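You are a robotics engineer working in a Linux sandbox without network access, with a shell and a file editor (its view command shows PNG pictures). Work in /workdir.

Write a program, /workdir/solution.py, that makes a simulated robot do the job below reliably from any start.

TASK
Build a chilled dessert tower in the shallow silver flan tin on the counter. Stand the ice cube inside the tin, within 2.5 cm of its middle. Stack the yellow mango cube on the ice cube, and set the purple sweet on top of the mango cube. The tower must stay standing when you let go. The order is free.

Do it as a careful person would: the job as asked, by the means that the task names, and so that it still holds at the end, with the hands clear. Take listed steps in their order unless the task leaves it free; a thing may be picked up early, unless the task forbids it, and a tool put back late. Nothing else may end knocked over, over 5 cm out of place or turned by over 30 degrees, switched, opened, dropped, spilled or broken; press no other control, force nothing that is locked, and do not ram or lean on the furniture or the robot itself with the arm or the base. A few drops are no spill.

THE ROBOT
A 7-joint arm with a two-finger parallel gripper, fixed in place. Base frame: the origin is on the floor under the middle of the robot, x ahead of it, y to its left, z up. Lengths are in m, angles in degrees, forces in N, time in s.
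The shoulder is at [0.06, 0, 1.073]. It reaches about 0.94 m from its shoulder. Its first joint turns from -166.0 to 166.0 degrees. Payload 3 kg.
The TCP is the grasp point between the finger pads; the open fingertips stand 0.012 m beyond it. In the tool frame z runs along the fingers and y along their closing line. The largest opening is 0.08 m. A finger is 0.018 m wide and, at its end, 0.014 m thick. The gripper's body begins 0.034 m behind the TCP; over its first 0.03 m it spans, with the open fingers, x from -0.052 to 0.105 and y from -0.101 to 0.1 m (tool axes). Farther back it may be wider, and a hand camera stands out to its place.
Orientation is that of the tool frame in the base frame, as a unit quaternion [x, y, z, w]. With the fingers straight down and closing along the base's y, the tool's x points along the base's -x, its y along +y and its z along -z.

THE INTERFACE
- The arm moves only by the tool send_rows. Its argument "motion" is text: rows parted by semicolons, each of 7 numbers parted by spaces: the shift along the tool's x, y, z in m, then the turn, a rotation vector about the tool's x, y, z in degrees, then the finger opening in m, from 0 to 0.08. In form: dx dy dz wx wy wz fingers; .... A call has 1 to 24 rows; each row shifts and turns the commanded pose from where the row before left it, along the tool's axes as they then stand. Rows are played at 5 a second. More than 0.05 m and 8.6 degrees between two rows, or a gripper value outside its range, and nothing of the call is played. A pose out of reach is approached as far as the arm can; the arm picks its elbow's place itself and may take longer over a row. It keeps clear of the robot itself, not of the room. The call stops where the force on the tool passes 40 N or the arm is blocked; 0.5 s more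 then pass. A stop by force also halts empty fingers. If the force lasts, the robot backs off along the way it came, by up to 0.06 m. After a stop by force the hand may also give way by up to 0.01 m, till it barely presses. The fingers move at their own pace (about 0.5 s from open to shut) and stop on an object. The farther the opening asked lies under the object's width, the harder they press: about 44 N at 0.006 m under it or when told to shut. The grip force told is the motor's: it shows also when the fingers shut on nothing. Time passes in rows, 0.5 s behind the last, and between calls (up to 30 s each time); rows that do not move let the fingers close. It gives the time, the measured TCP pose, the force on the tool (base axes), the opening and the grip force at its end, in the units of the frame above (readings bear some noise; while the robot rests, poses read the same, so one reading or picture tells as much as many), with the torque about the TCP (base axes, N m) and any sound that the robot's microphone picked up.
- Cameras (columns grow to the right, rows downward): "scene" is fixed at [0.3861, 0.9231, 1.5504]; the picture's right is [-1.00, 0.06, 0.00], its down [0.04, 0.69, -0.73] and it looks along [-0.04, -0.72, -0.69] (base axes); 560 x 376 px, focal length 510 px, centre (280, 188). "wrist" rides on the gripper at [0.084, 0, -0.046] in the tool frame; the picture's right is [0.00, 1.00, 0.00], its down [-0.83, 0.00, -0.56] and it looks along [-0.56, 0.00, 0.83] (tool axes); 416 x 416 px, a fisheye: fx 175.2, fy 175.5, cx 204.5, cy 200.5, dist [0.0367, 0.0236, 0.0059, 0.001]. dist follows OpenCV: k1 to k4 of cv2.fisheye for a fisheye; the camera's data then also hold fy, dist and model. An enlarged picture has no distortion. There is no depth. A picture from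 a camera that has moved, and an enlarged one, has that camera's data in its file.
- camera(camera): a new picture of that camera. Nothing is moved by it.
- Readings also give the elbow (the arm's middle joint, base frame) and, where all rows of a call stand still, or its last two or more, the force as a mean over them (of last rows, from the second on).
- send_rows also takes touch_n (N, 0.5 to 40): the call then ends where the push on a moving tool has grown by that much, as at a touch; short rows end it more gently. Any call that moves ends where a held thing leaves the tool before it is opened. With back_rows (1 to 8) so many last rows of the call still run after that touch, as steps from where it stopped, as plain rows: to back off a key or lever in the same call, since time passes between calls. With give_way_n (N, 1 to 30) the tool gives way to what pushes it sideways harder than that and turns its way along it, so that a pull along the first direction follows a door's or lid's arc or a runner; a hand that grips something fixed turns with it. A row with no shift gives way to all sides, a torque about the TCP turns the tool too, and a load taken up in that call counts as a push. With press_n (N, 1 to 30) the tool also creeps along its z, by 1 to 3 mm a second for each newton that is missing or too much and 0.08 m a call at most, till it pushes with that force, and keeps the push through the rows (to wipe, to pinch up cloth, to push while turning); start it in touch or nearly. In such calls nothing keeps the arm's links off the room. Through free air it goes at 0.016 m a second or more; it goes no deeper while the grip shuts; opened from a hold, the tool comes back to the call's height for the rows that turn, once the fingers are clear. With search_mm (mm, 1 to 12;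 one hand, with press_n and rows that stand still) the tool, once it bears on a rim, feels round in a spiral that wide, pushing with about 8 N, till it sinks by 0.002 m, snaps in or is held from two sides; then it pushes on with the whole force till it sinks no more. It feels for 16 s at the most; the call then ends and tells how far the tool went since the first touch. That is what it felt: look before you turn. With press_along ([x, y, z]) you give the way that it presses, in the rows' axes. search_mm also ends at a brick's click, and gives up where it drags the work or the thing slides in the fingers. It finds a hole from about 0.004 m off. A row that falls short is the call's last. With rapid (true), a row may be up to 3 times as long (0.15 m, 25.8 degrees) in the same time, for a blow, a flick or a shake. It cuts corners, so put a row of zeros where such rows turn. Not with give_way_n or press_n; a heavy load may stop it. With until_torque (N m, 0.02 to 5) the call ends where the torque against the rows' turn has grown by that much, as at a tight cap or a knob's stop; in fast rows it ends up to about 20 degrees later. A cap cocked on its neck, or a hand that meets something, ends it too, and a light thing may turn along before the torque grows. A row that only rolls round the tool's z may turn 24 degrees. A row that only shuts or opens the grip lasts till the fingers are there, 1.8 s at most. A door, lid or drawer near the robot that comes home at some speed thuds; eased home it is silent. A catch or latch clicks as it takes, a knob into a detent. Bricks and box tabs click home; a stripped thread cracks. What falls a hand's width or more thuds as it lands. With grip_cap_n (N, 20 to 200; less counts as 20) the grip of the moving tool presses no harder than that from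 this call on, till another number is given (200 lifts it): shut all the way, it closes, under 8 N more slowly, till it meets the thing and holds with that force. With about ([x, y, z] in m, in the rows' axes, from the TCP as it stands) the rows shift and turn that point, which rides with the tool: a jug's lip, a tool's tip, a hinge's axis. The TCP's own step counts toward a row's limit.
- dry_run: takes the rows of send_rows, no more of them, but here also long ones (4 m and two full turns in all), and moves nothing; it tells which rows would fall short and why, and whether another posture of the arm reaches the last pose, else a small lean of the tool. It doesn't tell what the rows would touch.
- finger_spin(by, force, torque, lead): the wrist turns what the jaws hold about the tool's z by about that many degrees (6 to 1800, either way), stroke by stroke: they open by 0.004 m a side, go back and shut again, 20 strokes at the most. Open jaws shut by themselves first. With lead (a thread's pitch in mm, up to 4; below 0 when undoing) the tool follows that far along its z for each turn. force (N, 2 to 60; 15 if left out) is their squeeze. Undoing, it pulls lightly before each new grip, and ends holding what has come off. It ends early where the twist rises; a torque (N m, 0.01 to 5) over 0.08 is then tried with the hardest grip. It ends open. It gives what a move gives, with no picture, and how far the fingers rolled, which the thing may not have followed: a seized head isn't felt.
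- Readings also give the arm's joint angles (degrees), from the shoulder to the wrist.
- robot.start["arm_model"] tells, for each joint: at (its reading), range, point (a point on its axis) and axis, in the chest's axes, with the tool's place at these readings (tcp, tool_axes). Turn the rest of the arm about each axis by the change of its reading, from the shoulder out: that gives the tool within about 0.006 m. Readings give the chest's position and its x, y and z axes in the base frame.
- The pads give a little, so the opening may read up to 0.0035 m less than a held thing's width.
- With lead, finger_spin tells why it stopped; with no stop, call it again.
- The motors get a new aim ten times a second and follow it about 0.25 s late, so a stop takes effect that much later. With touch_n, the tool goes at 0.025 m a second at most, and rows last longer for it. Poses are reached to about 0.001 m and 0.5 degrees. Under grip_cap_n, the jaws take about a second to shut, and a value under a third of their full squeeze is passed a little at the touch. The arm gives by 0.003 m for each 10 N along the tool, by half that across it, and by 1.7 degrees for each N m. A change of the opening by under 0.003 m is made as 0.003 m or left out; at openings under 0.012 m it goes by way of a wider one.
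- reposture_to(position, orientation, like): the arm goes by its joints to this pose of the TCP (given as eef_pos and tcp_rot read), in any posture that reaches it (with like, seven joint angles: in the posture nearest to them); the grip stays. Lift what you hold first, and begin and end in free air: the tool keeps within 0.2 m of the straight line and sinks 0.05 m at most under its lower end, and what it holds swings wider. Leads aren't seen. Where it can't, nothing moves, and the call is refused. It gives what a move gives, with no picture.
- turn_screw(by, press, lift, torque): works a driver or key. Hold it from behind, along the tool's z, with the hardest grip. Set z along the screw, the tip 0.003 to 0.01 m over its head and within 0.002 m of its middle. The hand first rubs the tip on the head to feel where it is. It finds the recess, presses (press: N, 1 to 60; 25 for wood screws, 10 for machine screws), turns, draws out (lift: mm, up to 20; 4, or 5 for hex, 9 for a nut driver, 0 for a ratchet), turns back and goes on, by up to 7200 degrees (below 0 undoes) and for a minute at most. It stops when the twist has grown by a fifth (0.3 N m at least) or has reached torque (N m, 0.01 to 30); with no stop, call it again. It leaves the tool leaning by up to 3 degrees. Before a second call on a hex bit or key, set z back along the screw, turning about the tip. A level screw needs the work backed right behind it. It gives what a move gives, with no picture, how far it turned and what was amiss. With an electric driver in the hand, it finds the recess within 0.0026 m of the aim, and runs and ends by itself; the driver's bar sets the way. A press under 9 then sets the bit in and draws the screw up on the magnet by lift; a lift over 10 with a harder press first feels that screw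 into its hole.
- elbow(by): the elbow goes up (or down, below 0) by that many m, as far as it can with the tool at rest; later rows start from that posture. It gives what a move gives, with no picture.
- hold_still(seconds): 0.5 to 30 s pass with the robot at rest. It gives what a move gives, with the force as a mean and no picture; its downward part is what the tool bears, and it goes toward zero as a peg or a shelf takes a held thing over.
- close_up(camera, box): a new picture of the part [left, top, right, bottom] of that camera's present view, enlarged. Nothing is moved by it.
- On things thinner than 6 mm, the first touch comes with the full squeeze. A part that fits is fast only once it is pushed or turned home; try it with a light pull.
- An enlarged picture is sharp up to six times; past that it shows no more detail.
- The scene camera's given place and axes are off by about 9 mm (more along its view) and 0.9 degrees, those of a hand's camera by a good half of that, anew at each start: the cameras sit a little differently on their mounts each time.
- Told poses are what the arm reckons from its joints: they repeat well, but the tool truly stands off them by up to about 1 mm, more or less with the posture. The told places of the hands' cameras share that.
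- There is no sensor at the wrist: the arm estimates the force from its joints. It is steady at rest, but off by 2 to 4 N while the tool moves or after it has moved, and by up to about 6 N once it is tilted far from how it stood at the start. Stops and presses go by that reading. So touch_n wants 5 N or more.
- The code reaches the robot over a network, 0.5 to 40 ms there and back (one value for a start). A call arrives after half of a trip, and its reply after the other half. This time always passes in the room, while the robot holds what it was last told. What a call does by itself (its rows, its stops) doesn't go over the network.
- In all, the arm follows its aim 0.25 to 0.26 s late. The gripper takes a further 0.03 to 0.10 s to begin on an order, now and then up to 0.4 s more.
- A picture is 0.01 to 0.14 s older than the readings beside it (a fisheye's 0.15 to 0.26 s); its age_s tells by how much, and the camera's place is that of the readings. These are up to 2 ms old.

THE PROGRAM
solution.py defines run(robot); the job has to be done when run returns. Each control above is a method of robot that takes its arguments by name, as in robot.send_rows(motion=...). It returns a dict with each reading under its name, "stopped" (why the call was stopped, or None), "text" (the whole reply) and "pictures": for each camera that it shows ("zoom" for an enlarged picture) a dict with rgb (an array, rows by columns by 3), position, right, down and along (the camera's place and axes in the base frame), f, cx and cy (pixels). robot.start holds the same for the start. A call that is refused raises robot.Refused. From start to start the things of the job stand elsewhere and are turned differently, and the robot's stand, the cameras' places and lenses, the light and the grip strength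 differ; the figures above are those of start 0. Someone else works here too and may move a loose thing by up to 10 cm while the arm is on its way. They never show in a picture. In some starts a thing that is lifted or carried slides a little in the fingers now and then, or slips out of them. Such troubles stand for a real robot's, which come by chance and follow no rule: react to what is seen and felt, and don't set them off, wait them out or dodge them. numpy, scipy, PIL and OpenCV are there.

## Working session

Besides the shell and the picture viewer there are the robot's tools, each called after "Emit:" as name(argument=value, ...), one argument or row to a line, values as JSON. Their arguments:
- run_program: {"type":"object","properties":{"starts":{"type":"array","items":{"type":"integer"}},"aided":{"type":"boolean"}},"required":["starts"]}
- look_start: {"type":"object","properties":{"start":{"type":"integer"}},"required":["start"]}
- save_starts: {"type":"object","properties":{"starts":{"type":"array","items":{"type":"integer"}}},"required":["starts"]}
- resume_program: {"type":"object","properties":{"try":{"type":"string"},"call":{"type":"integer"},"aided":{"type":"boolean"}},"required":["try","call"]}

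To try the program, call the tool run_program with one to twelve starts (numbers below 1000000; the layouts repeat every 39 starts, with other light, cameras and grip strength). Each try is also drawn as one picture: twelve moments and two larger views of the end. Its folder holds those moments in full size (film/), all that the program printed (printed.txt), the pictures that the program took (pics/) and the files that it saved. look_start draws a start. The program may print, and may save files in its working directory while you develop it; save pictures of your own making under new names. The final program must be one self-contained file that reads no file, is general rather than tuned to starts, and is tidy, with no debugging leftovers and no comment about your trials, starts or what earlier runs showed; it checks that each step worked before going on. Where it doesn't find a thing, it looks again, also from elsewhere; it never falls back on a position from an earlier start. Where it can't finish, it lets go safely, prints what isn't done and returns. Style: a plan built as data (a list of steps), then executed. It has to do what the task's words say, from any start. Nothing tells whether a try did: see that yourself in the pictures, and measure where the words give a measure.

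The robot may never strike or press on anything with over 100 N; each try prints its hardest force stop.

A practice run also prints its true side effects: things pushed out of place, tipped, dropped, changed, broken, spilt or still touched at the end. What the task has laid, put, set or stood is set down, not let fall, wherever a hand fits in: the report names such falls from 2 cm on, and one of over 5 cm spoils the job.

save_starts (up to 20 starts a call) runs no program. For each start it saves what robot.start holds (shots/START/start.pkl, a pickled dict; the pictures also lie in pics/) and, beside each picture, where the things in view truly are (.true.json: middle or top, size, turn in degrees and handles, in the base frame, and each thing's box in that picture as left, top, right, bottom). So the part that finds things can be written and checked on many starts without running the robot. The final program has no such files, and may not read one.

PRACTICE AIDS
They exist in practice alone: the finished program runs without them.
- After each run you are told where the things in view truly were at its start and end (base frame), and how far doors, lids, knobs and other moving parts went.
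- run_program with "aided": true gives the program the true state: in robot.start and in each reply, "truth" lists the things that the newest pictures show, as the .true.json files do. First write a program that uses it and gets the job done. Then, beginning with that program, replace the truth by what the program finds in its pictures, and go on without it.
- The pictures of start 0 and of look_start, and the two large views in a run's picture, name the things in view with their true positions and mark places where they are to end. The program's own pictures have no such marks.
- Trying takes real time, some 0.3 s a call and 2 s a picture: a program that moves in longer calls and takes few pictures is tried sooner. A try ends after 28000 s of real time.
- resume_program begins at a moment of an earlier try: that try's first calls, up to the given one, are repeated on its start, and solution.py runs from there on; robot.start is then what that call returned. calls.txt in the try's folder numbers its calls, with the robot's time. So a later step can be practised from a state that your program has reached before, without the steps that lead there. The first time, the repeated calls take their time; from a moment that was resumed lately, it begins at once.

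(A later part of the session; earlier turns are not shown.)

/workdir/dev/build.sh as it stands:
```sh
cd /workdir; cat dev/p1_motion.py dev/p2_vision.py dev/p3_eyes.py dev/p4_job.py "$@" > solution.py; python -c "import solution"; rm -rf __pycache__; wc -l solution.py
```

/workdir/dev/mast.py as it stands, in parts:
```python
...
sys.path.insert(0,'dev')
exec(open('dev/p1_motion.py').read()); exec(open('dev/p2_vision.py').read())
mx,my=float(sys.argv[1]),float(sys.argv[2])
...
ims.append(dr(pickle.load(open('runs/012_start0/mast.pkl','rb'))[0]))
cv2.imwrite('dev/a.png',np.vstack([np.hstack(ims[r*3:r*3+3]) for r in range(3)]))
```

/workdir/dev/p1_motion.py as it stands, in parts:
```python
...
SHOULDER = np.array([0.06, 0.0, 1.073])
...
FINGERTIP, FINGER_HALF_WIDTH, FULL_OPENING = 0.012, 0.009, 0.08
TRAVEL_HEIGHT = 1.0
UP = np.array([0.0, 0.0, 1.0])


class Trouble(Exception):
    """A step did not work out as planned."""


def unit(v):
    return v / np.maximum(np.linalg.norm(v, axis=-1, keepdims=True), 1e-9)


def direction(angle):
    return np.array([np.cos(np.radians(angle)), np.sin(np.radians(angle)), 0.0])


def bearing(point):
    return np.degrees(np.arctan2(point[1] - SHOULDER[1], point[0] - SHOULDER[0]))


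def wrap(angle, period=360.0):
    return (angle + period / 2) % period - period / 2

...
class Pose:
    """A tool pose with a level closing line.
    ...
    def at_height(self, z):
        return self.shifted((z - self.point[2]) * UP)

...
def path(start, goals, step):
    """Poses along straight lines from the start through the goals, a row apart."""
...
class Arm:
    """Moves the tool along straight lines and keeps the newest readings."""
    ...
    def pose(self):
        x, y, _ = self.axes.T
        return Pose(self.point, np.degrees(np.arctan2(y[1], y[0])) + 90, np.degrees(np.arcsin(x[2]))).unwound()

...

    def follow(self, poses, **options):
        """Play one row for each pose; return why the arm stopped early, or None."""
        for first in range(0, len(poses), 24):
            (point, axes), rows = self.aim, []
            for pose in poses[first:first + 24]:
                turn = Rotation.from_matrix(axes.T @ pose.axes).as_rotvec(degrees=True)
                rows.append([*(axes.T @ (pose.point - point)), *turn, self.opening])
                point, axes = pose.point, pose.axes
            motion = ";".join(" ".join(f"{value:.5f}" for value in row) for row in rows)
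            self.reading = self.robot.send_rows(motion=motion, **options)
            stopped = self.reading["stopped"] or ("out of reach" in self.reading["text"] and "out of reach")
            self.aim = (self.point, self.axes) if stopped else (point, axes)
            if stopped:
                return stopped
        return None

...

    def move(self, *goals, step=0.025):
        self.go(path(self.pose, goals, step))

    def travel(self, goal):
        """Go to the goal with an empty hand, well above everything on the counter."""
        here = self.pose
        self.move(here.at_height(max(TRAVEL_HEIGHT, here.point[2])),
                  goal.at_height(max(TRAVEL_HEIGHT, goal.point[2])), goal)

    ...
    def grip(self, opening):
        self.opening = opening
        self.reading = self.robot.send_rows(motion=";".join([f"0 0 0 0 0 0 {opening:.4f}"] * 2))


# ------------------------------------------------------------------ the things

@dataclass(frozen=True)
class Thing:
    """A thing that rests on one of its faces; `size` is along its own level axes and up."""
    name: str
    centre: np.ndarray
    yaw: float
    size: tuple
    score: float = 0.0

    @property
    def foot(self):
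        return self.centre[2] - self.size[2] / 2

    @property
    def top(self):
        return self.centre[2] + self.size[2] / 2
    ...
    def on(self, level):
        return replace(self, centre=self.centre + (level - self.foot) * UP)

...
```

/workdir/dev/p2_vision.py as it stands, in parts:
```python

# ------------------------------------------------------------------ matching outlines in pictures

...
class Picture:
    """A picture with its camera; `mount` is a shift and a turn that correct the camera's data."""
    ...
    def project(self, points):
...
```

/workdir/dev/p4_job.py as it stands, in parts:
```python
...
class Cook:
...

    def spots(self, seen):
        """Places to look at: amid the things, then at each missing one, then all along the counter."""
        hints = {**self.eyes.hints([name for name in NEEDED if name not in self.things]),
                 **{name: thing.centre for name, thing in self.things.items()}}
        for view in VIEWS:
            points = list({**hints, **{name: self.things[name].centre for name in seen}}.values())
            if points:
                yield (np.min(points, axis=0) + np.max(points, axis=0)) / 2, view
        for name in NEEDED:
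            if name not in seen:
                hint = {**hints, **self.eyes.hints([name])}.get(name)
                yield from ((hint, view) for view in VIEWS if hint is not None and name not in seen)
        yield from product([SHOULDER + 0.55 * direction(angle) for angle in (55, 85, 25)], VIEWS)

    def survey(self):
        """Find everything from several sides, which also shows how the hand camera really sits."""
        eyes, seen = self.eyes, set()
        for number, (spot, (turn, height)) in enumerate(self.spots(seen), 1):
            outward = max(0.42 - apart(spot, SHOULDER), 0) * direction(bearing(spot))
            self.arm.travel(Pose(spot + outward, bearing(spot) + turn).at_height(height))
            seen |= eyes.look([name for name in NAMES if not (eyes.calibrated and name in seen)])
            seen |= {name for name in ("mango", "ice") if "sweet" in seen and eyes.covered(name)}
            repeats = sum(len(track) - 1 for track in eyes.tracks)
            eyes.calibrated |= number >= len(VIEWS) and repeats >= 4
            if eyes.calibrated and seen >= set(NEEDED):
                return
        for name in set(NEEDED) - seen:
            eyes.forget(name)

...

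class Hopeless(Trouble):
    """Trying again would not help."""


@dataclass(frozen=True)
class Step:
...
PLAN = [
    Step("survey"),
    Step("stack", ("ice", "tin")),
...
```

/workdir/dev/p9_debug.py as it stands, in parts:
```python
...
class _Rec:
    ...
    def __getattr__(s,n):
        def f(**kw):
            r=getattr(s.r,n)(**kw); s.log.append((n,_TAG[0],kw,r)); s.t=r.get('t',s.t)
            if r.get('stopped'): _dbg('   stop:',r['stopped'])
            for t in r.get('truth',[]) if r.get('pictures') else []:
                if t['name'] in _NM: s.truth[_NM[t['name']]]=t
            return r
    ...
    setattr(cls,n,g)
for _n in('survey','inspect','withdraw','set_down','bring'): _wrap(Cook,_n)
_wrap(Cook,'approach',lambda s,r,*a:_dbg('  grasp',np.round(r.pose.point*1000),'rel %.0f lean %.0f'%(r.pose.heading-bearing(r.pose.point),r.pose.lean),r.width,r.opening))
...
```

```bash
cd /workdir; cat > dev/esc.py <<'E'
import pickle,numpy as np,glob
from scipy.spatial.transform import Rotation as R
st=pickle.load(open('shots/24/start.pkl','rb')); M=st['arm_model']; C=np.array([0,0,1.073])
P=np.array(M['point']); A=np.array(M['axis']); at=np.array(M['at']); TA=np.array(M['tool_axes']); TCP=np.array(M['tcp'])
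# spheres (link index, point at ref, radius)
S=[]
for s in np.linspace(0.2,1,5): S.append((2,P[1]+s*(P[3]-P[1]),.075))
for s in np.linspace(0,1,9): S.append((4,P[4]-s*.384*A[4],.06))
for s in np.linspace(0,.5,5): S.append((4,P[4]-s*.384*A[4]+.075*A[5],.035))
S.append((5,P[6]+[0,0,.107],.07)); S.append((6,P[6]+[0,0,.04],.055))
for y in (-.07,0,.07): S.append((6,TCP+TA.T@[0,y,-.07],.04))
S.append((6,TCP+TA.T@[.08,0,-.06],.04)); S.append((6,TCP,.03))
def fk(q):
    r=np.eye(3); t=np.zeros(3); T=[]
    for p,a,d in zip(P,A,np.array(q)-at):
        k=R.from_rotvec(a*d,degrees=True).as_matrix(); t=t+r@(p-k@p); r=r@k; T.append((r,t))
    return T
def sph(q):
    T=fk(q); return np.array([T[i][0]@p+T[i][1]+C for i,p,_ in S]),T[6][0]@TCP+T[6][1]+C,T[6][0]@TA.T
RAD=np.array([r for *_,r in S]); MAST=np.array([-.14,.175])
def clear(q):
    c,tcp,_=sph(q)
    d=np.hypot(np.linalg.norm(c[:,:2]-MAST,axis=1),np.maximum(c[:,2]-1.5,0))-.025-RAD
    h=np.linalg.norm(c-[-.125,.185,1.53],axis=1)-.1-RAD
    return min(d.min(),h.min())
def show(W,n=8):
    for a,b in zip(W,W[1:]):
        a,b=np.array(a,float),np.array(b,float); qs=[a+s*(b-a) for s in np.linspace(0,1,n)]; t=np.array([sph(q)[1] for q in qs])
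        u=(t[-1]-t[0])/np.linalg.norm(t[-1]-t[0]); dev=np.linalg.norm(np.cross(t-t[0],u),axis=1).max()
        print([round(1000*clear(q)) for q in qs],'dev %.2f'%dev,np.round(t[-1],3),'tool z',np.round(sph(b)[2][:,2],2))
if __name__=='__main__':
    W=[[70,-45,85,100,35,90,90],[100,-60,45,60,0,90,45],[70,-60,0,75,0,110,45],[50,-20,0,120,0,80,50]]
    for s in (38,21,271,146,311,263,528,427,389,372,115,37):
        x=pickle.load(open(f'shots/{s}/start.pkl','rb')); print(s,np.round(1000*(sph(x['joint angles'])[1]-x['eef_pos'])),end=' '); show([x['joint angles'],W[0]])
    show(W)
E
python dev/esc.py
```

```text
38 [-0. -0. -0.] [-31, 5, 43, 81, 122, 163, 167, 170] dev 0.06 [-0.501  0.039  1.127] tool z [ 0.14  0.12 -0.98]
21 [-0.  0. -0.] [-72, -37, 10, 60, 101, 146, 170, 170] dev 0.06 [-0.501  0.039  1.127] tool z [ 0.14  0.12 -0.98]
271 [-0.  0.  0.] [18, 49, 82, 116, 146, 161, 165, 170] dev 0.04 [-0.501  0.039  1.127] tool z [ 0.14  0.12 -0.98]
146 [ 0. -0. -0.] [-42, -6, 33, 73, 116, 159, 167, 170] dev 0.07 [-0.501  0.039  1.127] tool z [ 0.14  0.12 -0.98]
311 [-0. -0.  0.] [-58, -23, 18, 60, 105, 152, 167, 170] dev 0.07 [-0.501  0.039  1.127] tool z [ 0.14  0.12 -0.98]
263 [-0. -0. -1.] [-76, -44, 3, 48, 97, 147, 168, 170] dev 0.07 [-0.501  0.039  1.127] tool z [ 0.14  0.12 -0.98]
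528 [-0. -0. -0.] [-66, -29, 17, 58, 104, 150, 168, 170] dev 0.06 [-0.501  0.039  1.127] tool z [ 0.14  0.12 -0.98]
427 [-0.  0. -0.] [-72, -30, 7, 51, 99, 147, 169, 170] dev 0.05 [-0.501  0.039  1.127] tool z [ 0.14  0.12 -0.98]
389 [-0.  0. -1.] [-40, -48, -71, -24, 33, 100, 169, 170] dev 0.11 [-0.501  0.039  1.127] tool z [ 0.14  0.12 -0.98]
372 [ 0.  0. -1.] [-54, -75, -57, -8, 50, 113, 166, 170] dev 0.08 [-0.501  0.039  1.127] tool z [ 0.14  0.12 -0.98]
115 [-0. -0. -0.] [-39, -62, -54, -13, 44, 108, 167, 170] dev 0.09 [-0.501  0.039  1.127] tool z [ 0.14  0.12 -0.98]
37 [-0. -0. -1.] [-18, -42, -73, -10, 56, 116, 169, 170] dev 0.11 [-0.501  0.039  1.127] tool z [ 0.14  0.12 -0.98]
[170, 174, 178, 182, 187, 191, 195, 199] dev 0.09 [-0.293 -0.254  1.634] tool z [-0.51  0.85 -0.13]
[199, 197, 195, 164, 128, 115, 125, 139] dev 0.09 [0.062 0.007 1.648] tool z [ 0.28  0.77 -0.57]
[139, 82, 64, 64, 46, 49, 75, 107] dev 0.12 [0.349 0.345 1.206] tool z [-0. -0. -1.]
```

```bash
cd /workdir; python - <<'E'
import pickle,numpy as np,cv2,sys
sys.path.insert(0,'dev'); import esc
exec(open('dev/p1_motion.py').read()); exec(open('dev/p2_vision.py').read())
ims=[]
for s in (271,171,427,188,272,662,528,210,302,146,263,311):
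    st=pickle.load(open(f'shots/{s}/start.pkl','rb')); P=Picture(st['pictures']['scene'])
    i=st['pictures']['scene']['rgb'][:,:,::-1].copy(); cv2.putText(i,str(s),(500,20),0,.7,(0,255,0),2)
    for c in esc.sph(st['joint angles'])[0]: cv2.circle(i,tuple(int(v) for v in P.project(c)),2,(255,0,0),-1)
    for z in np.arange(.74,1.6,.05): cv2.circle(i,tuple(int(v) for v in P.project(np.array([-.14,.175,z]))),2,(0,0,255),-1)
    ims.append(i)
cv2.imwrite('dev/a.png',np.vstack([np.hstack(ims[r*3:r*3+3]) for r in range(4)]))
E
```

```text
(no output)
```

View /workdir/dev/a.png

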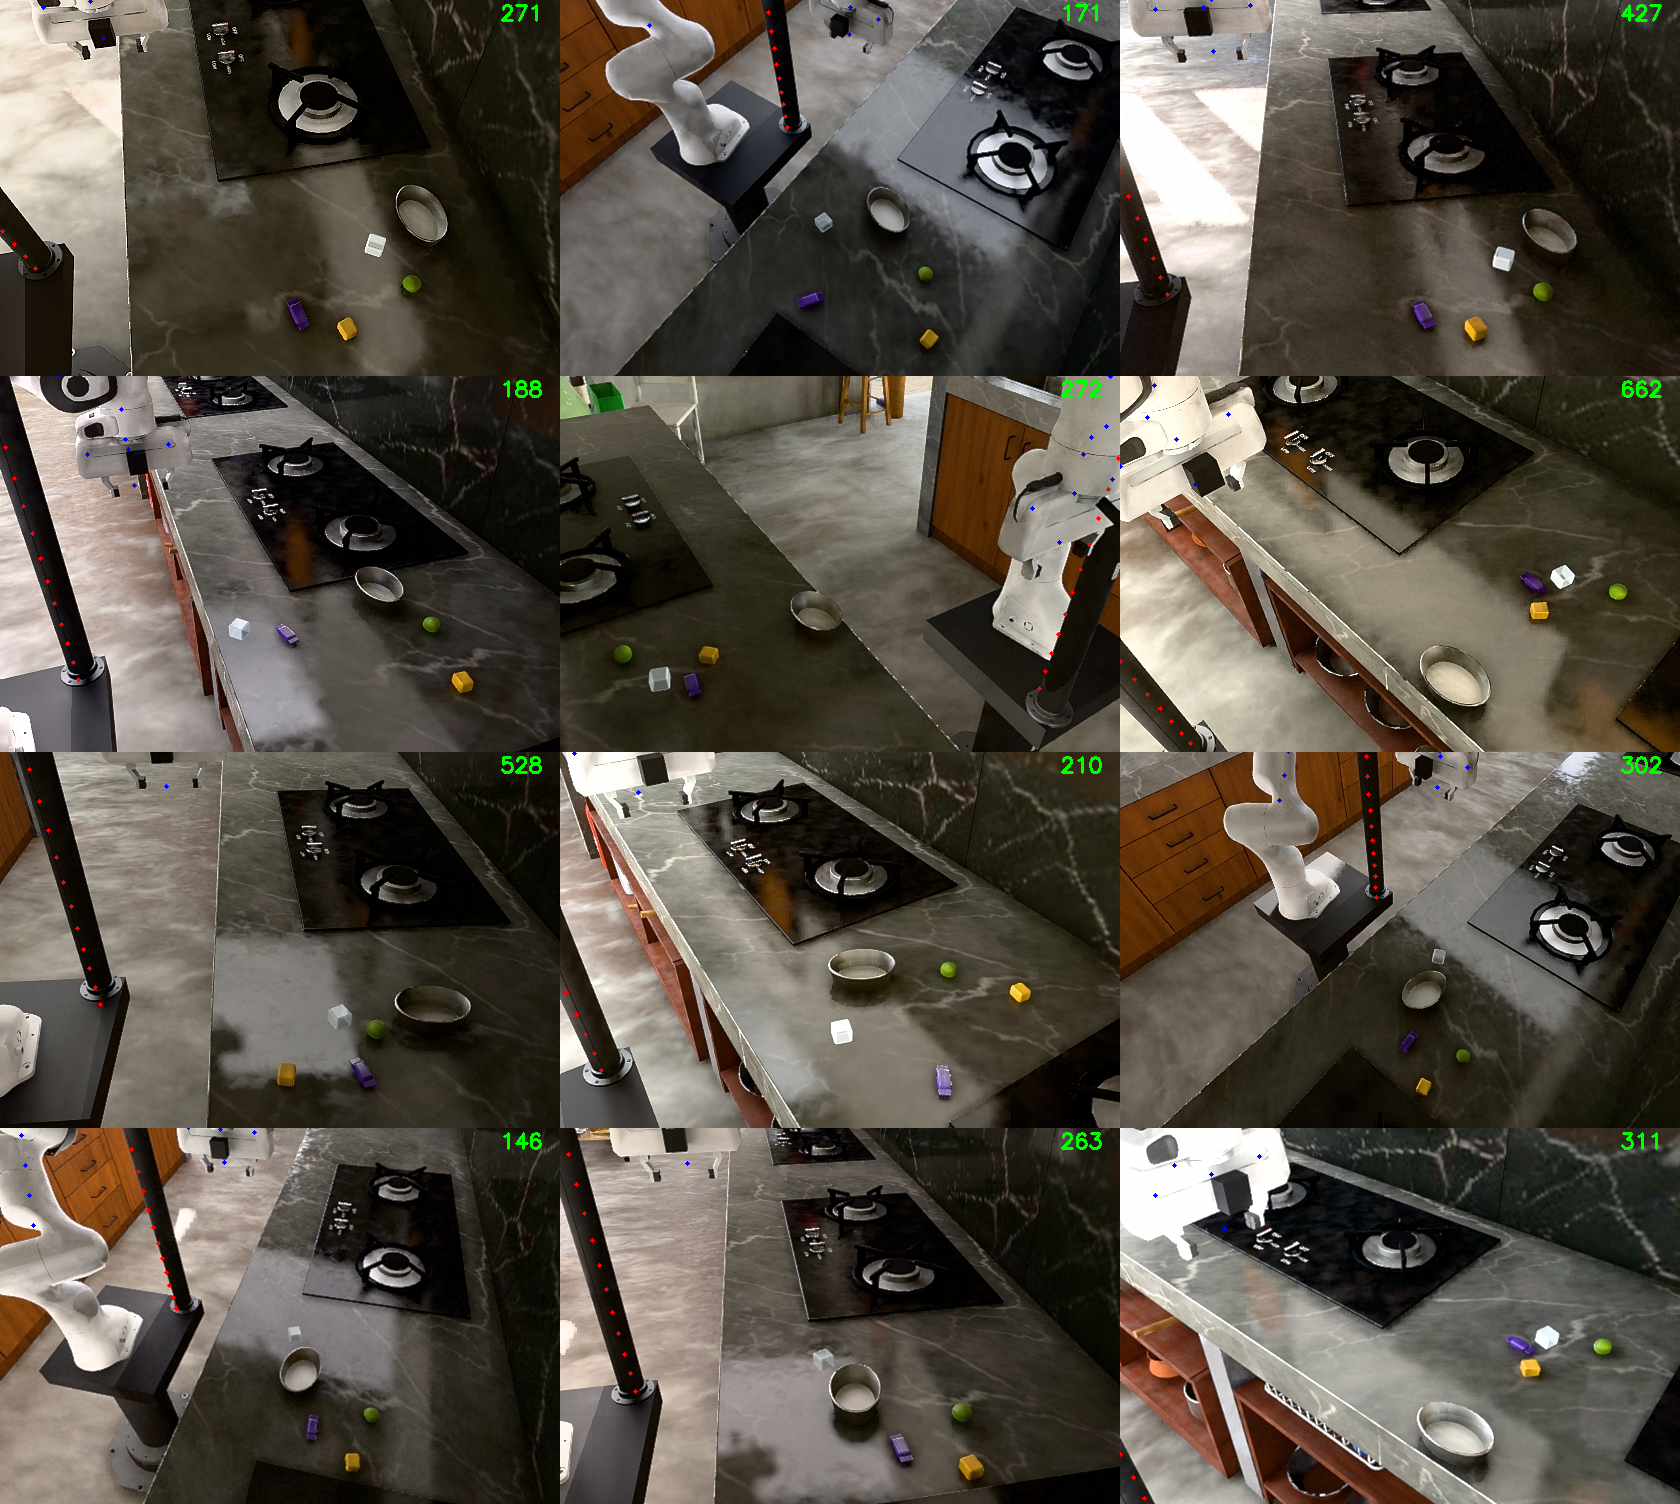

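```bash
cd /workdir; cat > dev/esc2.py <<'E'
import sys; sys.path.insert(0,'dev')
from esc import *
for W in ([[70,-45,70,95,30,100,90],[110,-65,20,70,0,110,45],[60,-65,0,70,0,110,45],[45,-20,0,120,0,80,45]],
          [[80,-45,60,95,25,105,90],[95,-65,0,70,0,110,90],[45,-65,0,80,0,115,45],[45,-20,0,120,0,80,45]],
          [[80,-50,60,90,20,110,90],[45,-65,0,80,0,120,45],[45,-20,0,120,0,80,45]],
          [[70,-60,55,80,20,110,90],[45,-65,0,75,0,120,45],[45,-20,0,120,0,80,45]],
          [[60,-60,60,80,20,110,90],[35,-60,0,80,0,120,35],[35,-20,0,120,0,80,35]],
          ):
    print(W)
    for s in (38,21,271): x=pickle.load(open(f'shots/{s}/start.pkl','rb')); show([x['joint angles'],W[0]])
    show([[-7.3,-74.1,59.3,101.8,65.9,115,58.3],W[0]])
    show(W)
E
python dev/esc2.py
```

```text
[[70, -45, 70, 95, 30, 100, 90], [110, -65, 20, 70, 0, 110, 45], [60, -65, 0, 70, 0, 110, 45], [45, -20, 0, 120, 0, 80, 45]]
[-31, -10, 11, 38, 68, 100, 131, 163] dev 0.04 [-0.447  0.108  1.244] tool z [ 0.13  0.17 -0.98]
[-72, -48, -11, 17, 45, 80, 120, 163] dev 0.05 [-0.447  0.108  1.244] tool z [ 0.13  0.17 -0.98]
[18, 42, 68, 83, 100, 120, 141, 163] dev 0.03 [-0.447  0.108  1.244] tool z [ 0.13  0.17 -0.98]
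[-8, 36, 48, 64, 79, 102, 131, 163] dev 0.07 [-0.447  0.108  1.244] tool z [ 0.13  0.17 -0.98]
[163, 174, 172, 156, 158, 158, 178, 209] dev 0.08 [-0.072 -0.142  1.636] tool z [-0.31  0.85 -0.42]
[209, 197, 181, 172, 169, 171, 178, 175] dev 0.03 [ 0.022 -0.065  1.663] tool z [ 0.45  0.78 -0.42]
[175, 109, 81, 75, 53, 55, 86, 107] dev 0.14 [0.378 0.318 1.206] tool z [-0. -0. -1.]
[[80, -45, 60, 95, 25, 105, 90], [95, -65, 0, 70, 0, 110, 90], [45, -65, 0, 80, 0, 115, 45], [45, -20, 0, 120, 0, 80, 45]]
[-31, -18, -3, 21, 49, 80, 113, 146] dev 0.04 [-0.401  0.082  1.301] tool z [ 0.12  0.21 -0.97]
[-72, -51, -15, 4, 27, 60, 101, 146] dev 0.05 [-0.401  0.082  1.301] tool z [ 0.12  0.21 -0.97]
[18, 42, 62, 74, 89, 105, 125, 146] dev 0.04 [-0.401  0.082  1.301] tool z [ 0.12  0.21 -0.97]
[-8, 34, 45, 45, 58, 83, 113, 146] dev 0.07 [-0.401  0.082  1.301] tool z [ 0.12  0.21 -0.97]
[146, 136, 99, 52, 34, 67, 135, 204] dev 0.10 [ 0.067 -0.075  1.663] tool z [-0.08  0.9  -0.42]
[204, 200, 190, 168, 148, 129, 113, 99] dev 0.01 [ 0.048 -0.012  1.608] tool z [ 0.54  0.54 -0.64]
[99, 77, 82, 58, 52, 63, 93, 107] dev 0.11 [0.378 0.318 1.206] tool z [-0. -0. -1.]
[[80, -50, 60, 90, 20, 110, 90], [45, -65, 0, 80, 0, 120, 45], [45, -20, 0, 120, 0, 80, 45]]
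[-31, -16, 5, 36, 73, 113, 154, 179] dev 0.05 [-0.392  0.047  1.326] tool z [ 0.2   0.36 -0.91]
[-72, -47, -9, 8, 41, 87, 139, 179] dev 0.06 [-0.392  0.047  1.326] tool z [ 0.2   0.36 -0.91]
[18, 48, 70, 88, 109, 135, 164, 179] dev 0.05 [-0.392  0.047  1.326] tool z [ 0.2   0.36 -0.91]
[-8, 39, 56, 62, 85, 119, 157, 179] dev 0.09 [-0.392  0.047  1.326] tool z [ 0.2   0.36 -0.91]
[179, 116, 42, -38, -87, -22, 34, 99] dev 0.14 [ 0.044 -0.016  1.589] tool z [ 0.5   0.5  -0.71]
[99, 74, 82, 58, 52, 63, 93, 107] dev 0.11 [0.378 0.318 1.206] tool z [-0. -0. -1.]
[[70, -60, 55, 80, 20, 110, 90], [45, -65, 0, 75, 0, 120, 45], [45, -20, 0, 120, 0, 80, 45]]
[-31, -19, 6, 41, 86, 133, 168, 176] dev 0.05 [-0.401  0.047  1.393] tool z [ 0.18  0.59 -0.78]
[-72, -49, -26, -7, 38, 100, 153, 176] dev 0.08 [-0.401  0.047  1.393] tool z [ 0.18  0.59 -0.78]
[18, 49, 70, 90, 117, 151, 170, 176] dev 0.05 [-0.401  0.047  1.393] tool z [ 0.18  0.59 -0.78]
[-8, 38, 66, 78, 108, 149, 167, 176] dev 0.09 [-0.401  0.047  1.393] tool z [ 0.18  0.59 -0.78]
[176, 126, 50, -10, -26, 15, 67, 115] dev 0.11 [ 0.024 -0.036  1.608] tool z [ 0.54  0.54 -0.64]
[115, 81, 85, 61, 52, 62, 92, 107] dev 0.12 [0.378 0.318 1.206] tool z [-0. -0. -1.]
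[[60, -60, 60, 80, 20, 110, 90], [35, -60, 0, 80, 0, 120, 35], [35, -20, 0, 120, 0, 80, 35]]
[-31, -16, 7, 41, 81, 125, 164, 167] dev 0.04 [-0.411  0.118  1.359] tool z [ 0.31  0.54 -0.79]
[-72, -51, -24, -8, 34, 91, 149, 167] dev 0.08 [-0.411  0.118  1.359] tool z [ 0.31  0.54 -0.79]
[18, 46, 69, 87, 110, 140, 162, 167] dev 0.04 [-0.411  0.118  1.359] tool z [ 0.31  0.54 -0.79]
[-8, 32, 67, 82, 104, 137, 158, 167] dev 0.07 [-0.411  0.118  1.359] tool z [ 0.31  0.54 -0.79]
[167, 109, 26, -63, -95, -41, 13, 82] dev 0.12 [0.078 0.013 1.589] tool z [ 0.53  0.37 -0.77]
[82, 82, 56, 48, 58, 85, 104, 104] dev 0.10 [0.429 0.258 1.206] tool z [-0. -0. -1.]
```

```bash
cd /workdir; cat > dev/esc2.py <<'E'
import sys; sys.path.insert(0,'dev')
from esc import *
for az in (10,20,30):
    show([[70,-45,70,95,30,100,90],[110,-65,20,70,0,110,45],[az,-60,0,70,0,110,45],[az,-20,0,120,0,80,45]]); print()
E
python dev/esc2.py
(cat dev/p1_motion.py; cat <<'E'
def tool_at(model, joints):
    point, axes = np.array(model["tcp"]), np.column_stack(model["tool_axes"])
    for pivot, axis, angle in list(zip(model["point"], model["axis"], np.subtract(joints, model["at"])))[::-1]:
        turn = Rotation.from_rotvec(np.multiply(axis, angle), degrees=True).as_matrix()
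        point, axes = pivot + turn @ (point - pivot), turn @ axes
    return point + SHOULDER[2] * UP, axes
def run(robot):
    arm=Arm(robot); h=arm.pose
    def dry():
        p=Arm.pose.fget(arm); rows=[]
        for q in path(p,[Pose(np.array([.2,.62,1.12]),-185)],0.025):
            rows.append([*(p.axes.T@(q.point-p.point)),*Rotation.from_matrix(p.axes.T@q.axes).as_rotvec(degrees=True),0.08]); p=q
        r=robot.dry_run(motion=';'.join(' '.join('%.4f'%v for v in x) for x in rows[:24])); print(len(rows),r['text'][:150], list(r))
        return 'body' in r['text']
    if dry():
        for W in [[70,-45,70,95,30,100,90],[110,-65,20,70,0,110,45],[20,-60,0,70,0,110,45],[20,-20,0,120,0,80,45]]:
            p,a=tool_at(robot.start['arm_model'],W)
            try:
                r=arm.reading=robot.reposture_to(position=p.tolist(),orientation=Rotation.from_matrix(a).as_quat().tolist(),like=W); print(r['t'],r['joint angles'],r['wrist_force'],r['stopped'])
            except robot.Refused as e: print('refused',e)
        dry()
E
) > solution.py
```

```text
[163, 174, 172, 156, 158, 158, 178, 209] dev 0.08 [-0.072 -0.142  1.636] tool z [-0.31  0.85 -0.42]
[209, 173, 138, 117, 99, 74, 63, 52] dev 0.07 [ 0.037 -0.004  1.668] tool z [ 0.85  0.15 -0.5 ]
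[52, 17, 6, 29, 64, 66, 76, 98] dev 0.12 [0.503 0.078 1.206] tool z [-0. -0. -1.]

[163, 174, 172, 156, 158, 158, 178, 209] dev 0.08 [-0.072 -0.142  1.636] tool z [-0.31  0.85 -0.42]
[209, 177, 144, 124, 115, 91, 78, 76] dev 0.06 [ 0.038 -0.008  1.668] tool z [ 0.81  0.3  -0.5 ]
[76, 52, 30, 35, 64, 86, 87, 100] dev 0.12 [0.483 0.154 1.206] tool z [-0. -0. -1.]

[163, 174, 172, 156, 158, 158, 178, 209] dev 0.08 [-0.072 -0.142  1.636] tool z [-0.31  0.85 -0.42]
[209, 180, 150, 132, 125, 109, 96, 92] dev 0.06 [ 0.04  -0.012  1.668] tool z [ 0.75  0.43 -0.5 ]
[92, 87, 56, 44, 57, 89, 98, 103] dev 0.12 [0.45  0.225 1.206] tool z [-0. -0. -1.]
```

Emit:
run_program(
  starts=[38,21,271,311,263,427,389,372,115,740],
  aided=true,
)

```text
start 38: the program ran to its end; ended at 11 s after 6 calls; force stops 0; side effects: none; picture: runs/017_start38/film.png
truly, at the start (base frame, m): ice cube middle [0.128, 0.82, 0.913], turned -18.0 degrees; llanera top [0.128, 0.527, 0.904], turned 3.0 degrees; frozen mango chunk middle [0.142, 0.732, 0.91], turned 47.0 degrees; milk sweet middle [0.098, 0.777, 0.906], turned -7.0 degrees
truly, at the end (base frame, m): ice cube middle [0.128, 0.82, 0.913], turned -18.0 degrees; llanera top [0.128, 0.527, 0.904], turned 3.0 degrees; frozen mango chunk middle [0.142, 0.732, 0.91], turned 47.0 degrees; milk sweet middle [0.098, 0.777, 0.906], turned -7.0 degrees
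19 would fall short: row 8, 9, 10, 11, 12, 13, 14, 15, 16, 17, 18, 19 (row 8: the arm would meet the robot's body; short by 0.011 m and 0.0 degrees; anot ['stopped', 'text', 'would fall short', 'truth', 'pictures']
2.4 [69.9, -45.2, 69.8, 95.1, 30.2, 100.1, 89.7] [-0.2, 0.0, 1.0] None
4.5 [110.1, -64.8, 19.8, 69.8, 0.2, 110.3, 45.0] [-0.2, 0.1, -2.7] None
8.6 [19.0, -60.0, -0.5, 69.9, 0.9, 110.1, 44.3] [-0.9, -2.1, 1.3] None
10.7 [19.6, -20.1, 0.3, 120.2, 0.1, 79.9, 44.8] [1.9, -0.6, -0.8] None
23 every row is in reach ['stopped', 'text', 'every row is in reach', 'truth', 'pictures']

start 21: the program ran to its end; ended at 11 s after 6 calls; force stops 0; side effects: none; picture: runs/017_start21/film.png
truly, at the start (base frame, m): ice cube middle [0.12, 0.635, 0.913], turned 23.0 degrees; llanera top [0.122, 0.783, 0.904], turned 88.0 degrees; frozen mango chunk middle [0.223, 0.541, 0.91], turned 169.0 degrees; milk sweet middle [0.224, 0.651, 0.906], turned 18.0 degrees; middle hob right knob middle [-0.452, 0.67, 0.917], turned to 0.0 degrees (shut 0.0, open 160.0)
truly, at the end (base frame, m): ice cube middle [0.12, 0.635, 0.913], turned 23.0 degrees; llanera top [0.122, 0.783, 0.904], turned 88.0 degrees; frozen mango chunk middle [0.223, 0.541, 0.91], turned 169.0 degrees; milk sweet middle [0.224, 0.651, 0.906], turned 18.0 degrees
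truly, parts that move: middle hob right knob turns from 0 (shut) to 160 (open) degrees: 0 at the start, 0 to 0 on the way, 0 at the end
20 would fall short: row 11, 12, 13, 14, 15, 16, 17, 18, 19, 20 (row 11: the arm would meet the robot's body; short by 0.024 m and 0.0 degrees; another p ['stopped', 'text', 'would fall short', 'truth', 'pictures']
2.6 [70.0, -45.2, 69.8, 95.2, 30.3, 99.9, 89.8] [-0.2, -0.6, -0.2] None
4.7 [110.2, -65.0, 19.9, 70.2, -0.1, 109.7, 44.9] [-0.4, -1.8, 3.3] None
8.8 [19.0, -59.8, -0.5, 69.7, 0.9, 110.3, 44.4] [-1.1, -1.9, 0.0] None
10.9 [19.1, -20.0, 0.8, 120.0, 0.1, 80.1, 44.9] [-0.8, -0.7, 1.0] None
23 every row is in reach ['stopped', 'text', 'every row is in reach', 'truth', 'pictures']

start 271: the program ran to its end; ended at 10 s after 6 calls; force stops 0; side effects: none; picture: runs/017_start271/film.png
truly, at the start (base frame, m): ice cube middle [0.019, 0.806, 0.913], turned 148.0 degrees; llanera top [-0.017, 0.899, 0.904], turned 5.0 degrees; frozen mango chunk middle [0.152, 0.719, 0.91], turned -164.0 degrees; milk sweet middle [0.111, 0.648, 0.906], turned 12.0 degrees; middle hob right knob middle [-0.501, 0.62, 0.917], turned to 0.0 degrees (shut 0.0, open 160.0); middle hob left knob middle [-0.598, 0.62, 0.917], turned to 0.0 degrees (shut 0.0, open 160.0)
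truly, at the end (base frame, m): ice cube middle [0.019, 0.806, 0.913], turned 148.0 degrees; llanera top [-0.017, 0.899, 0.904], turned 5.0 degrees; frozen mango chunk middle [0.152, 0.719, 0.91], turned -164.0 degrees; milk sweet middle [0.111, 0.648, 0.906], turned 12.0 degrees
truly, parts that move: middle hob right knob turns from 0 (shut) to 160 (open) degrees: 0 at the start, 0 to 0 on the way, 0 at the end; middle hob left knob turns from 0 (shut) to 160 (open) degrees: 0 at the start, 0 to 0 on the way, 0 at the end
23 would fall short: row 12, 13, 14, 15, 16, 17, 18, 19, 20, 21, 22, 23 (row 12: the arm would meet the robot's body; short by 0.003 m and 0.0 degrees; a ['stopped', 'text', 'would fall short', 'truth', 'pictures']
1.8 [70.1, -45.2, 70.0, 95.0, 29.9, 100.0, 90.1] [-0.2, -0.2, -1.0] None
4.1 [110.3, -64.8, 20.1, 69.9, -0.2, 110.2, 45.2] [0.7, -1.5, 0.2] None
7.4 [18.9, -60.1, -0.5, 70.1, 0.9, 109.9, 44.0] [-0.4, 0.8, -0.5] None
9.5 [18.5, -19.8, 1.3, 119.9, 0.4, 80.2, 44.6] [1.9, 0.5, -1.3] None
23 every row is in reach ['stopped', 'text', 'every row is in reach', 'truth', 'pictures']

start 311: the program ran to its end; ended at 11 s after 6 calls; force stops 0; side effects: none; picture: runs/017_start311/film.png
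truly, at the start (base frame, m): ice cube middle [0.128, 0.82, 0.913], turned -18.0 degrees; llanera top [0.128, 0.527, 0.904], turned 3.0 degrees; frozen mango chunk middle [0.142, 0.732, 0.91], turned 47.0 degrees; milk sweet middle [0.098, 0.777, 0.906], turned -7.0 degrees; flan mould middle [0.128, 0.527, 0.918], turned 3.0 degrees
truly, at the end (base frame, m): 
17 would fall short: row 6, 7, 8, 9, 10, 11, 12, 13, 14, 15, 16, 17 (row 6: the arm would meet the robot's body; short by 0.005 m and 0.0 degrees; anothe ['stopped', 'text', 'would fall short', 'truth', 'pictures']
2.4 [69.7, -45.1, 70.0, 95.0, 30.2, 100.0, 89.9] [-0.3, 0.2, -1.5] None
5.2 [110.1, -64.9, 20.2, 69.9, -0.3, 110.0, 45.0] [-2.1, 0.9, -0.4] None
8.5 [18.7, -60.0, -0.5, 70.0, 1.1, 110.0, 44.2] [-0.5, 3.1, -1.2] None
10.8 [19.6, -20.0, 0.4, 120.1, 0.0, 80.0, 45.1] [-1.6, -0.1, 0.6] None
23 every row is in reach ['stopped', 'text', 'every row is in reach', 'truth', 'pictures']

start 263: the program ran to its end; ended at 11 s after 6 calls; force stops 0; side effects: none; picture: runs/017_start263/film.png
truly, at the start (base frame, m): ice cube middle [0.023, 0.566, 0.913], turned -66.0 degrees; llanera top [0.132, 0.602, 0.904], turned 170.0 degrees; frozen mango chunk middle [0.303, 0.733, 0.91], turned -169.0 degrees; milk sweet middle [0.248, 0.648, 0.906], turned -176.0 degrees
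truly, at the end (base frame, m): ice cube middle [0.023, 0.566, 0.913], turned -66.0 degrees; llanera top [0.132, 0.602, 0.904], turned 170.0 degrees; frozen mango chunk middle [0.303, 0.733, 0.91], turned -169.0 degrees; milk sweet middle [0.248, 0.648, 0.906], turned -176.0 degrees
18 would fall short: row 7, 8, 9, 10, 11, 12, 13, 14, 15, 16, 17, 18 (row 7: the arm would meet the robot's body; short by 0.015 m and 0.0 degrees; anoth ['stopped', 'text', 'would fall short', 'truth', 'pictures']
2.4 [69.7, -45.3, 69.9, 95.1, 30.2, 99.9, 89.7] [0.1, -2.3, 0.6] None
5.3 [109.6, -65.0, 19.8, 69.8, 0.2, 110.1, 44.9] [0.2, -0.4, 1.5] None
8.6 [18.7, -60.0, -0.5, 70.0, 1.2, 110.1, 44.3] [-1.3, 0.6, 1.0] None
10.7 [19.6, -20.1, 0.4, 120.1, -0.1, 80.0, 45.1] [-0.4, -1.0, 1.0] None
23 every row is in reach ['stopped', 'text', 'every row is in reach', 'truth', 'pictures']

start 427: the program ran to its end; ended at 11 s after 6 calls; force stops 0; side effects: none; picture: runs/017_start427/film.png
truly, at the start (base frame, m): ice cube middle [0.019, 0.806, 0.913], turned 148.0 degrees; llanera top [-0.017, 0.899, 0.904], turned 5.0 degrees; frozen mango chunk middle [0.152, 0.719, 0.91], turned -164.0 degrees; milk sweet middle [0.111, 0.648, 0.906], turned 12.0 degrees
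truly, at the end (base frame, m): ice cube middle [0.019, 0.806, 0.913], turned 148.0 degrees; llanera top [-0.017, 0.899, 0.904], turned 5.0 degrees; frozen mango chunk middle [0.152, 0.719, 0.91], turned -164.0 degrees; milk sweet middle [0.111, 0.648, 0.906], turned 12.0 degrees
20 would fall short: row 10, 11, 12, 13, 14, 15, 16, 17, 18, 19, 20 (row 10: the arm would meet the robot's body; short by 0.02 m and 0.0 degrees; anothe ['stopped', 'text', 'would fall short', 'truth', 'pictures']
1.6 [69.7, -45.0, 70.3, 94.6, 29.8, 100.3, 90.0] [-1.3, 1.7, 1.2] None
4.5 [110.3, -64.8, 20.1, 69.9, 0.0, 110.0, 45.4] [-0.2, 0.6, 0.9] None
7.8 [18.9, -60.1, -0.4, 70.0, 0.8, 110.2, 44.2] [-0.2, 1.5, 1.0] None
10.7 [19.7, -20.1, 0.2, 120.0, 0.0, 80.0, 44.9] [-2.1, 0.0, -0.3] None
23 every row is in reach ['stopped', 'text', 'every row is in reach', 'truth', 'pictures']

start 389: the program ran to its end; ended at 0 s after 1 calls; force stops 0; side effects: none; picture: runs/017_start389/film.png
truly, at the start (base frame, m): ice cube middle [0.128, 0.82, 0.913], turned -18.0 degrees; llanera top [0.128, 0.527, 0.904], turned 3.0 degrees; frozen mango chunk middle [0.142, 0.732, 0.91], turned 47.0 degrees; milk sweet middle [0.098, 0.777, 0.906], turned -7.0 degrees; flan mould middle [0.128, 0.527, 0.918], turned 3.0 degrees
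truly, at the end (base frame, m): ice cube middle [0.128, 0.82, 0.913], turned -18.0 degrees; llanera top [0.128, 0.527, 0.904], turned 3.0 degrees; frozen mango chunk middle [0.142, 0.732, 0.91], turned 47.0 degrees; milk sweet middle [0.098, 0.777, 0.906], turned -7.0 degrees; flan mould middle [0.128, 0.527, 0.918], turned 3.0 degrees
16 every row is in reach ['stopped', 'text', 'every row is in reach', 'truth', 'pictures']

start 372: the program ran to its end; ended at 0 s after 1 calls; force stops 0; side effects: none; picture: runs/017_start372/film.png
truly, at the start (base frame, m): ice cube middle [0.12, 0.635, 0.913], turned 23.0 degrees; llanera top [0.122, 0.783, 0.904], turned 88.0 degrees; frozen mango chunk middle [0.223, 0.541, 0.91], turned 169.0 degrees; milk sweet middle [0.224, 0.651, 0.906], turned 18.0 degrees; middle hob right knob middle [-0.451, 0.67, 0.917], turned to 0.0 degrees (shut 0.0, open 160.0)
truly, at the end (base frame, m): ice cube middle [0.12, 0.635, 0.913], turned 23.0 degrees; llanera top [0.122, 0.783, 0.904], turned 88.0 degrees; frozen mango chunk middle [0.223, 0.541, 0.91], turned 169.0 degrees; milk sweet middle [0.224, 0.651, 0.906], turned 18.0 degrees; middle hob right knob middle [-0.451, 0.67, 0.917], turned to 0.0 degrees (shut 0.0, open 160.0)
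truly, parts that move: middle hob right knob turns from 0 (shut) to 160 (open) degrees: 0 at the start, 0 to 0 on the way, 0 at the end
16 every row is in reach ['stopped', 'text', 'every row is in reach', 'truth', 'pictures']

start 115: the program ran to its end; ended at 0 s after 1 calls; force stops 0; side effects: none; picture: runs/017_start115/film.png
truly, at the start (base frame, m): ice cube middle [0.019, 0.806, 0.913], turned 148.0 degrees; llanera top [-0.017, 0.899, 0.904], turned 5.0 degrees; frozen mango chunk middle [0.152, 0.719, 0.91], turned -164.0 degrees; milk sweet middle [0.111, 0.648, 0.906], turned 12.0 degrees
truly, at the end (base frame, m): ice cube middle [0.019, 0.806, 0.913], turned 148.0 degrees; llanera top [-0.017, 0.899, 0.904], turned 5.0 degrees; frozen mango chunk middle [0.152, 0.719, 0.91], turned -164.0 degrees; milk sweet middle [0.111, 0.648, 0.906], turned 12.0 degrees
15 every row is in reach ['stopped', 'text', 'every row is in reach', 'truth', 'pictures']

start 740: the program ran to its end; ended at 0 s after 1 calls; force stops 0; side effects: none; picture: runs/017_start740/film.png
truly, at the start (base frame, m): ice cube middle [0.128, 0.82, 0.913], turned -18.0 degrees; llanera top [0.128, 0.527, 0.904], turned 3.0 degrees; frozen mango chunk middle [0.142, 0.732, 0.91], turned 47.0 degrees; milk sweet middle [0.098, 0.777, 0.906], turned -7.0 degrees; flan mould middle [0.128, 0.527, 0.918], turned 3.0 degrees
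truly, at the end (base frame, m): ice cube middle [0.128, 0.82, 0.913], turned -18.0 degrees; llanera top [0.128, 0.527, 0.904], turned 3.0 degrees; frozen mango chunk middle [0.142, 0.732, 0.91], turned 47.0 degrees; milk sweet middle [0.098, 0.777, 0.906], turned -7.0 degrees; flan mould middle [0.128, 0.527, 0.918], turned 3.0 degrees
14 every row is in reach ['stopped', 'text', 'every row is in reach', 'truth', 'pictures']
```

```bash
cd /workdir; python - <<'E'
import re
p=open('dev/p1_motion.py').read()
p=p.replace('''UP = np.array([0.0, 0.0, 1.0])


class Trouble(Exception):
    """A step did not work out as planned."""
''','''UP = np.array([0.0, 0.0, 1.0])
# Postures that take the arm from behind the robot's mast, over the shoulder, to its front.
ROUND_THE_MAST = (
    (70, -45, 70, 95, 30, 100, 90),
    (110, -65, 20, 70, 0, 110, 45),
    (30, -60, 0, 70, 0, 110, 45),
    (30, -20, 0, 120, 0, 80, 45),
)


class Trouble(Exception):
    """A step did not work out as planned."""


class OutOfReach(Trouble):
    """The arm could not get to a pose."""


class Hopeless(Trouble):
    """Trying again would not help."""
''')
a=p.index('    def follow(self'); b=p.index('    def move(self')
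p=p[:a]+'''    def rows(self, poses):
        """The text of one row for each pose, from the commanded pose on."""
        (point, axes), rows = self.aim, []
        for pose in poses:
            turn = Rotation.from_matrix(axes.T @ pose.axes).as_rotvec(degrees=True)
            rows.append([*(axes.T @ (pose.point - point)), *turn, self.opening])
            point, axes = pose.point, pose.axes
        return ";".join(" ".join(f"{value:.5f}" for value in row) for row in rows)

    def follow(self, poses, **options):
        """Play the poses; return why the arm was stopped early, or None."""
        for first in range(0, len(poses), MAX_ROWS):
            batch = poses[first:first + MAX_ROWS]
            self.reading = self.robot.send_rows(motion=self.rows(batch), **options)
            self.aim = self.point, self.axes
            if self.reading["stopped"]:
                return self.reading["stopped"]
            if "out of reach" in self.reading["text"]:
                raise OutOfReach("a pose is out of reach")
            self.aim = batch[-1].point, batch[-1].axes
        return None

    def go(self, poses):
        """Pass the poses in free air and come to rest exactly at the last one."""
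        for _ in range(2):
            stopped = self.follow(poses + poses[-1:])
            if stopped:
                raise Trouble(f"a move was stopped ({stopped})")
            self.aim = self.point, self.axes
            error = np.linalg.norm(self.point - poses[-1].point)
            if error < 0.0008:
                return
            poses = path(self.pose, poses[-1:], 0.01)
        if error > 0.004:
            raise OutOfReach("the arm fell short of a pose")

'''+p[b:]
p=p.replace('''        self.reading = self.robot.send_rows(motion=";".join([f"0 0 0 0 0 0 {opening:.4f}"] * 2))
''','''        self.reading = self.robot.send_rows(motion=";".join([f"0 0 0 0 0 0 {opening:.4f}"] * 2))

    def caught(self):
        """Whether the robot's own body bars the way out over the counter."""
        goal = Pose(SHOULDER + 0.63 * direction(75) + 0.05 * UP, self.pose.heading)
        rows = self.rows(path(self.pose, [goal], 0.025)[:MAX_ROWS])
        return bearing(self.point) > 90 and "robot's body" in self.robot.dry_run(motion=rows)["text"]

    def take_posture(self, joints):
        model = self.robot.start["arm_model"]
        point, turn = np.array(model["tcp"]), Rotation.from_matrix(np.column_stack(model["tool_axes"]))
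        for pivot, axis, angle in list(zip(model["point"], model["axis"], np.subtract(joints, model["at"])))[::-1]:
            joint = Rotation.from_rotvec(np.multiply(axis, angle), degrees=True)
            point, turn = pivot + joint.apply(point - pivot), joint * turn
        self.reading = self.robot.reposture_to(position=(point + SHOULDER[2] * UP).tolist(),
                                               orientation=turn.as_quat().tolist(), like=list(joints))
        self.aim = self.point, self.axes
        if self.reading["stopped"]:
            raise Trouble(f"a change of posture was stopped ({self.reading['stopped']})")
''')
p=p.replace("TRAVEL_HEIGHT = 1.0\n","TRAVEL_HEIGHT = 1.0\nMAX_ROWS = 24\n")
open('dev/p1_motion.py','w').write(p)

p=open('dev/p4_job.py').read()
p=p.replace('''class Hopeless(Trouble):
    """Trying again would not help."""


''','')
p=p.replace('''    def spots(self, seen):''','''    def come_forward(self):
        """If the arm is behind the robot's mast, bring it round to the counter's side."""
        if self.arm.caught():
            for joints in ROUND_THE_MAST:
                with suppress(self.arm.robot.Refused):
                    self.arm.take_posture(joints)
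            if self.arm.caught():
                raise Trouble("the arm does not get past the mast")

    def spots(self, seen):''')
p=p.replace('''            self.arm.travel(Pose(spot + outward, bearing(spot) + turn).at_height(height))
''','''            with suppress(OutOfReach):
                self.arm.travel(Pose(spot + outward, bearing(spot) + turn).at_height(height))
''')
p=p.replace('''    Step("survey"),''','''    Step("come_forward"),
    Step("survey"),''')
open('dev/p4_job.py','w').write(p)
E
sed -i "s/for _n in('survey',/for _n in('come_forward','survey',/; s/if r.get('stopped'): _dbg('   stop:',r\['stopped'\])/if r.get('stopped') and 'as much as was asked' not in r['stopped'] or 'out of reach' in r['text']: _dbg('   stop:',r['stopped'],r['text'].split('out of reach')[1:])/" dev/p9_debug.py
sh dev/build.sh dev/p9_debug.py
```

```text
1151 solution.py
```

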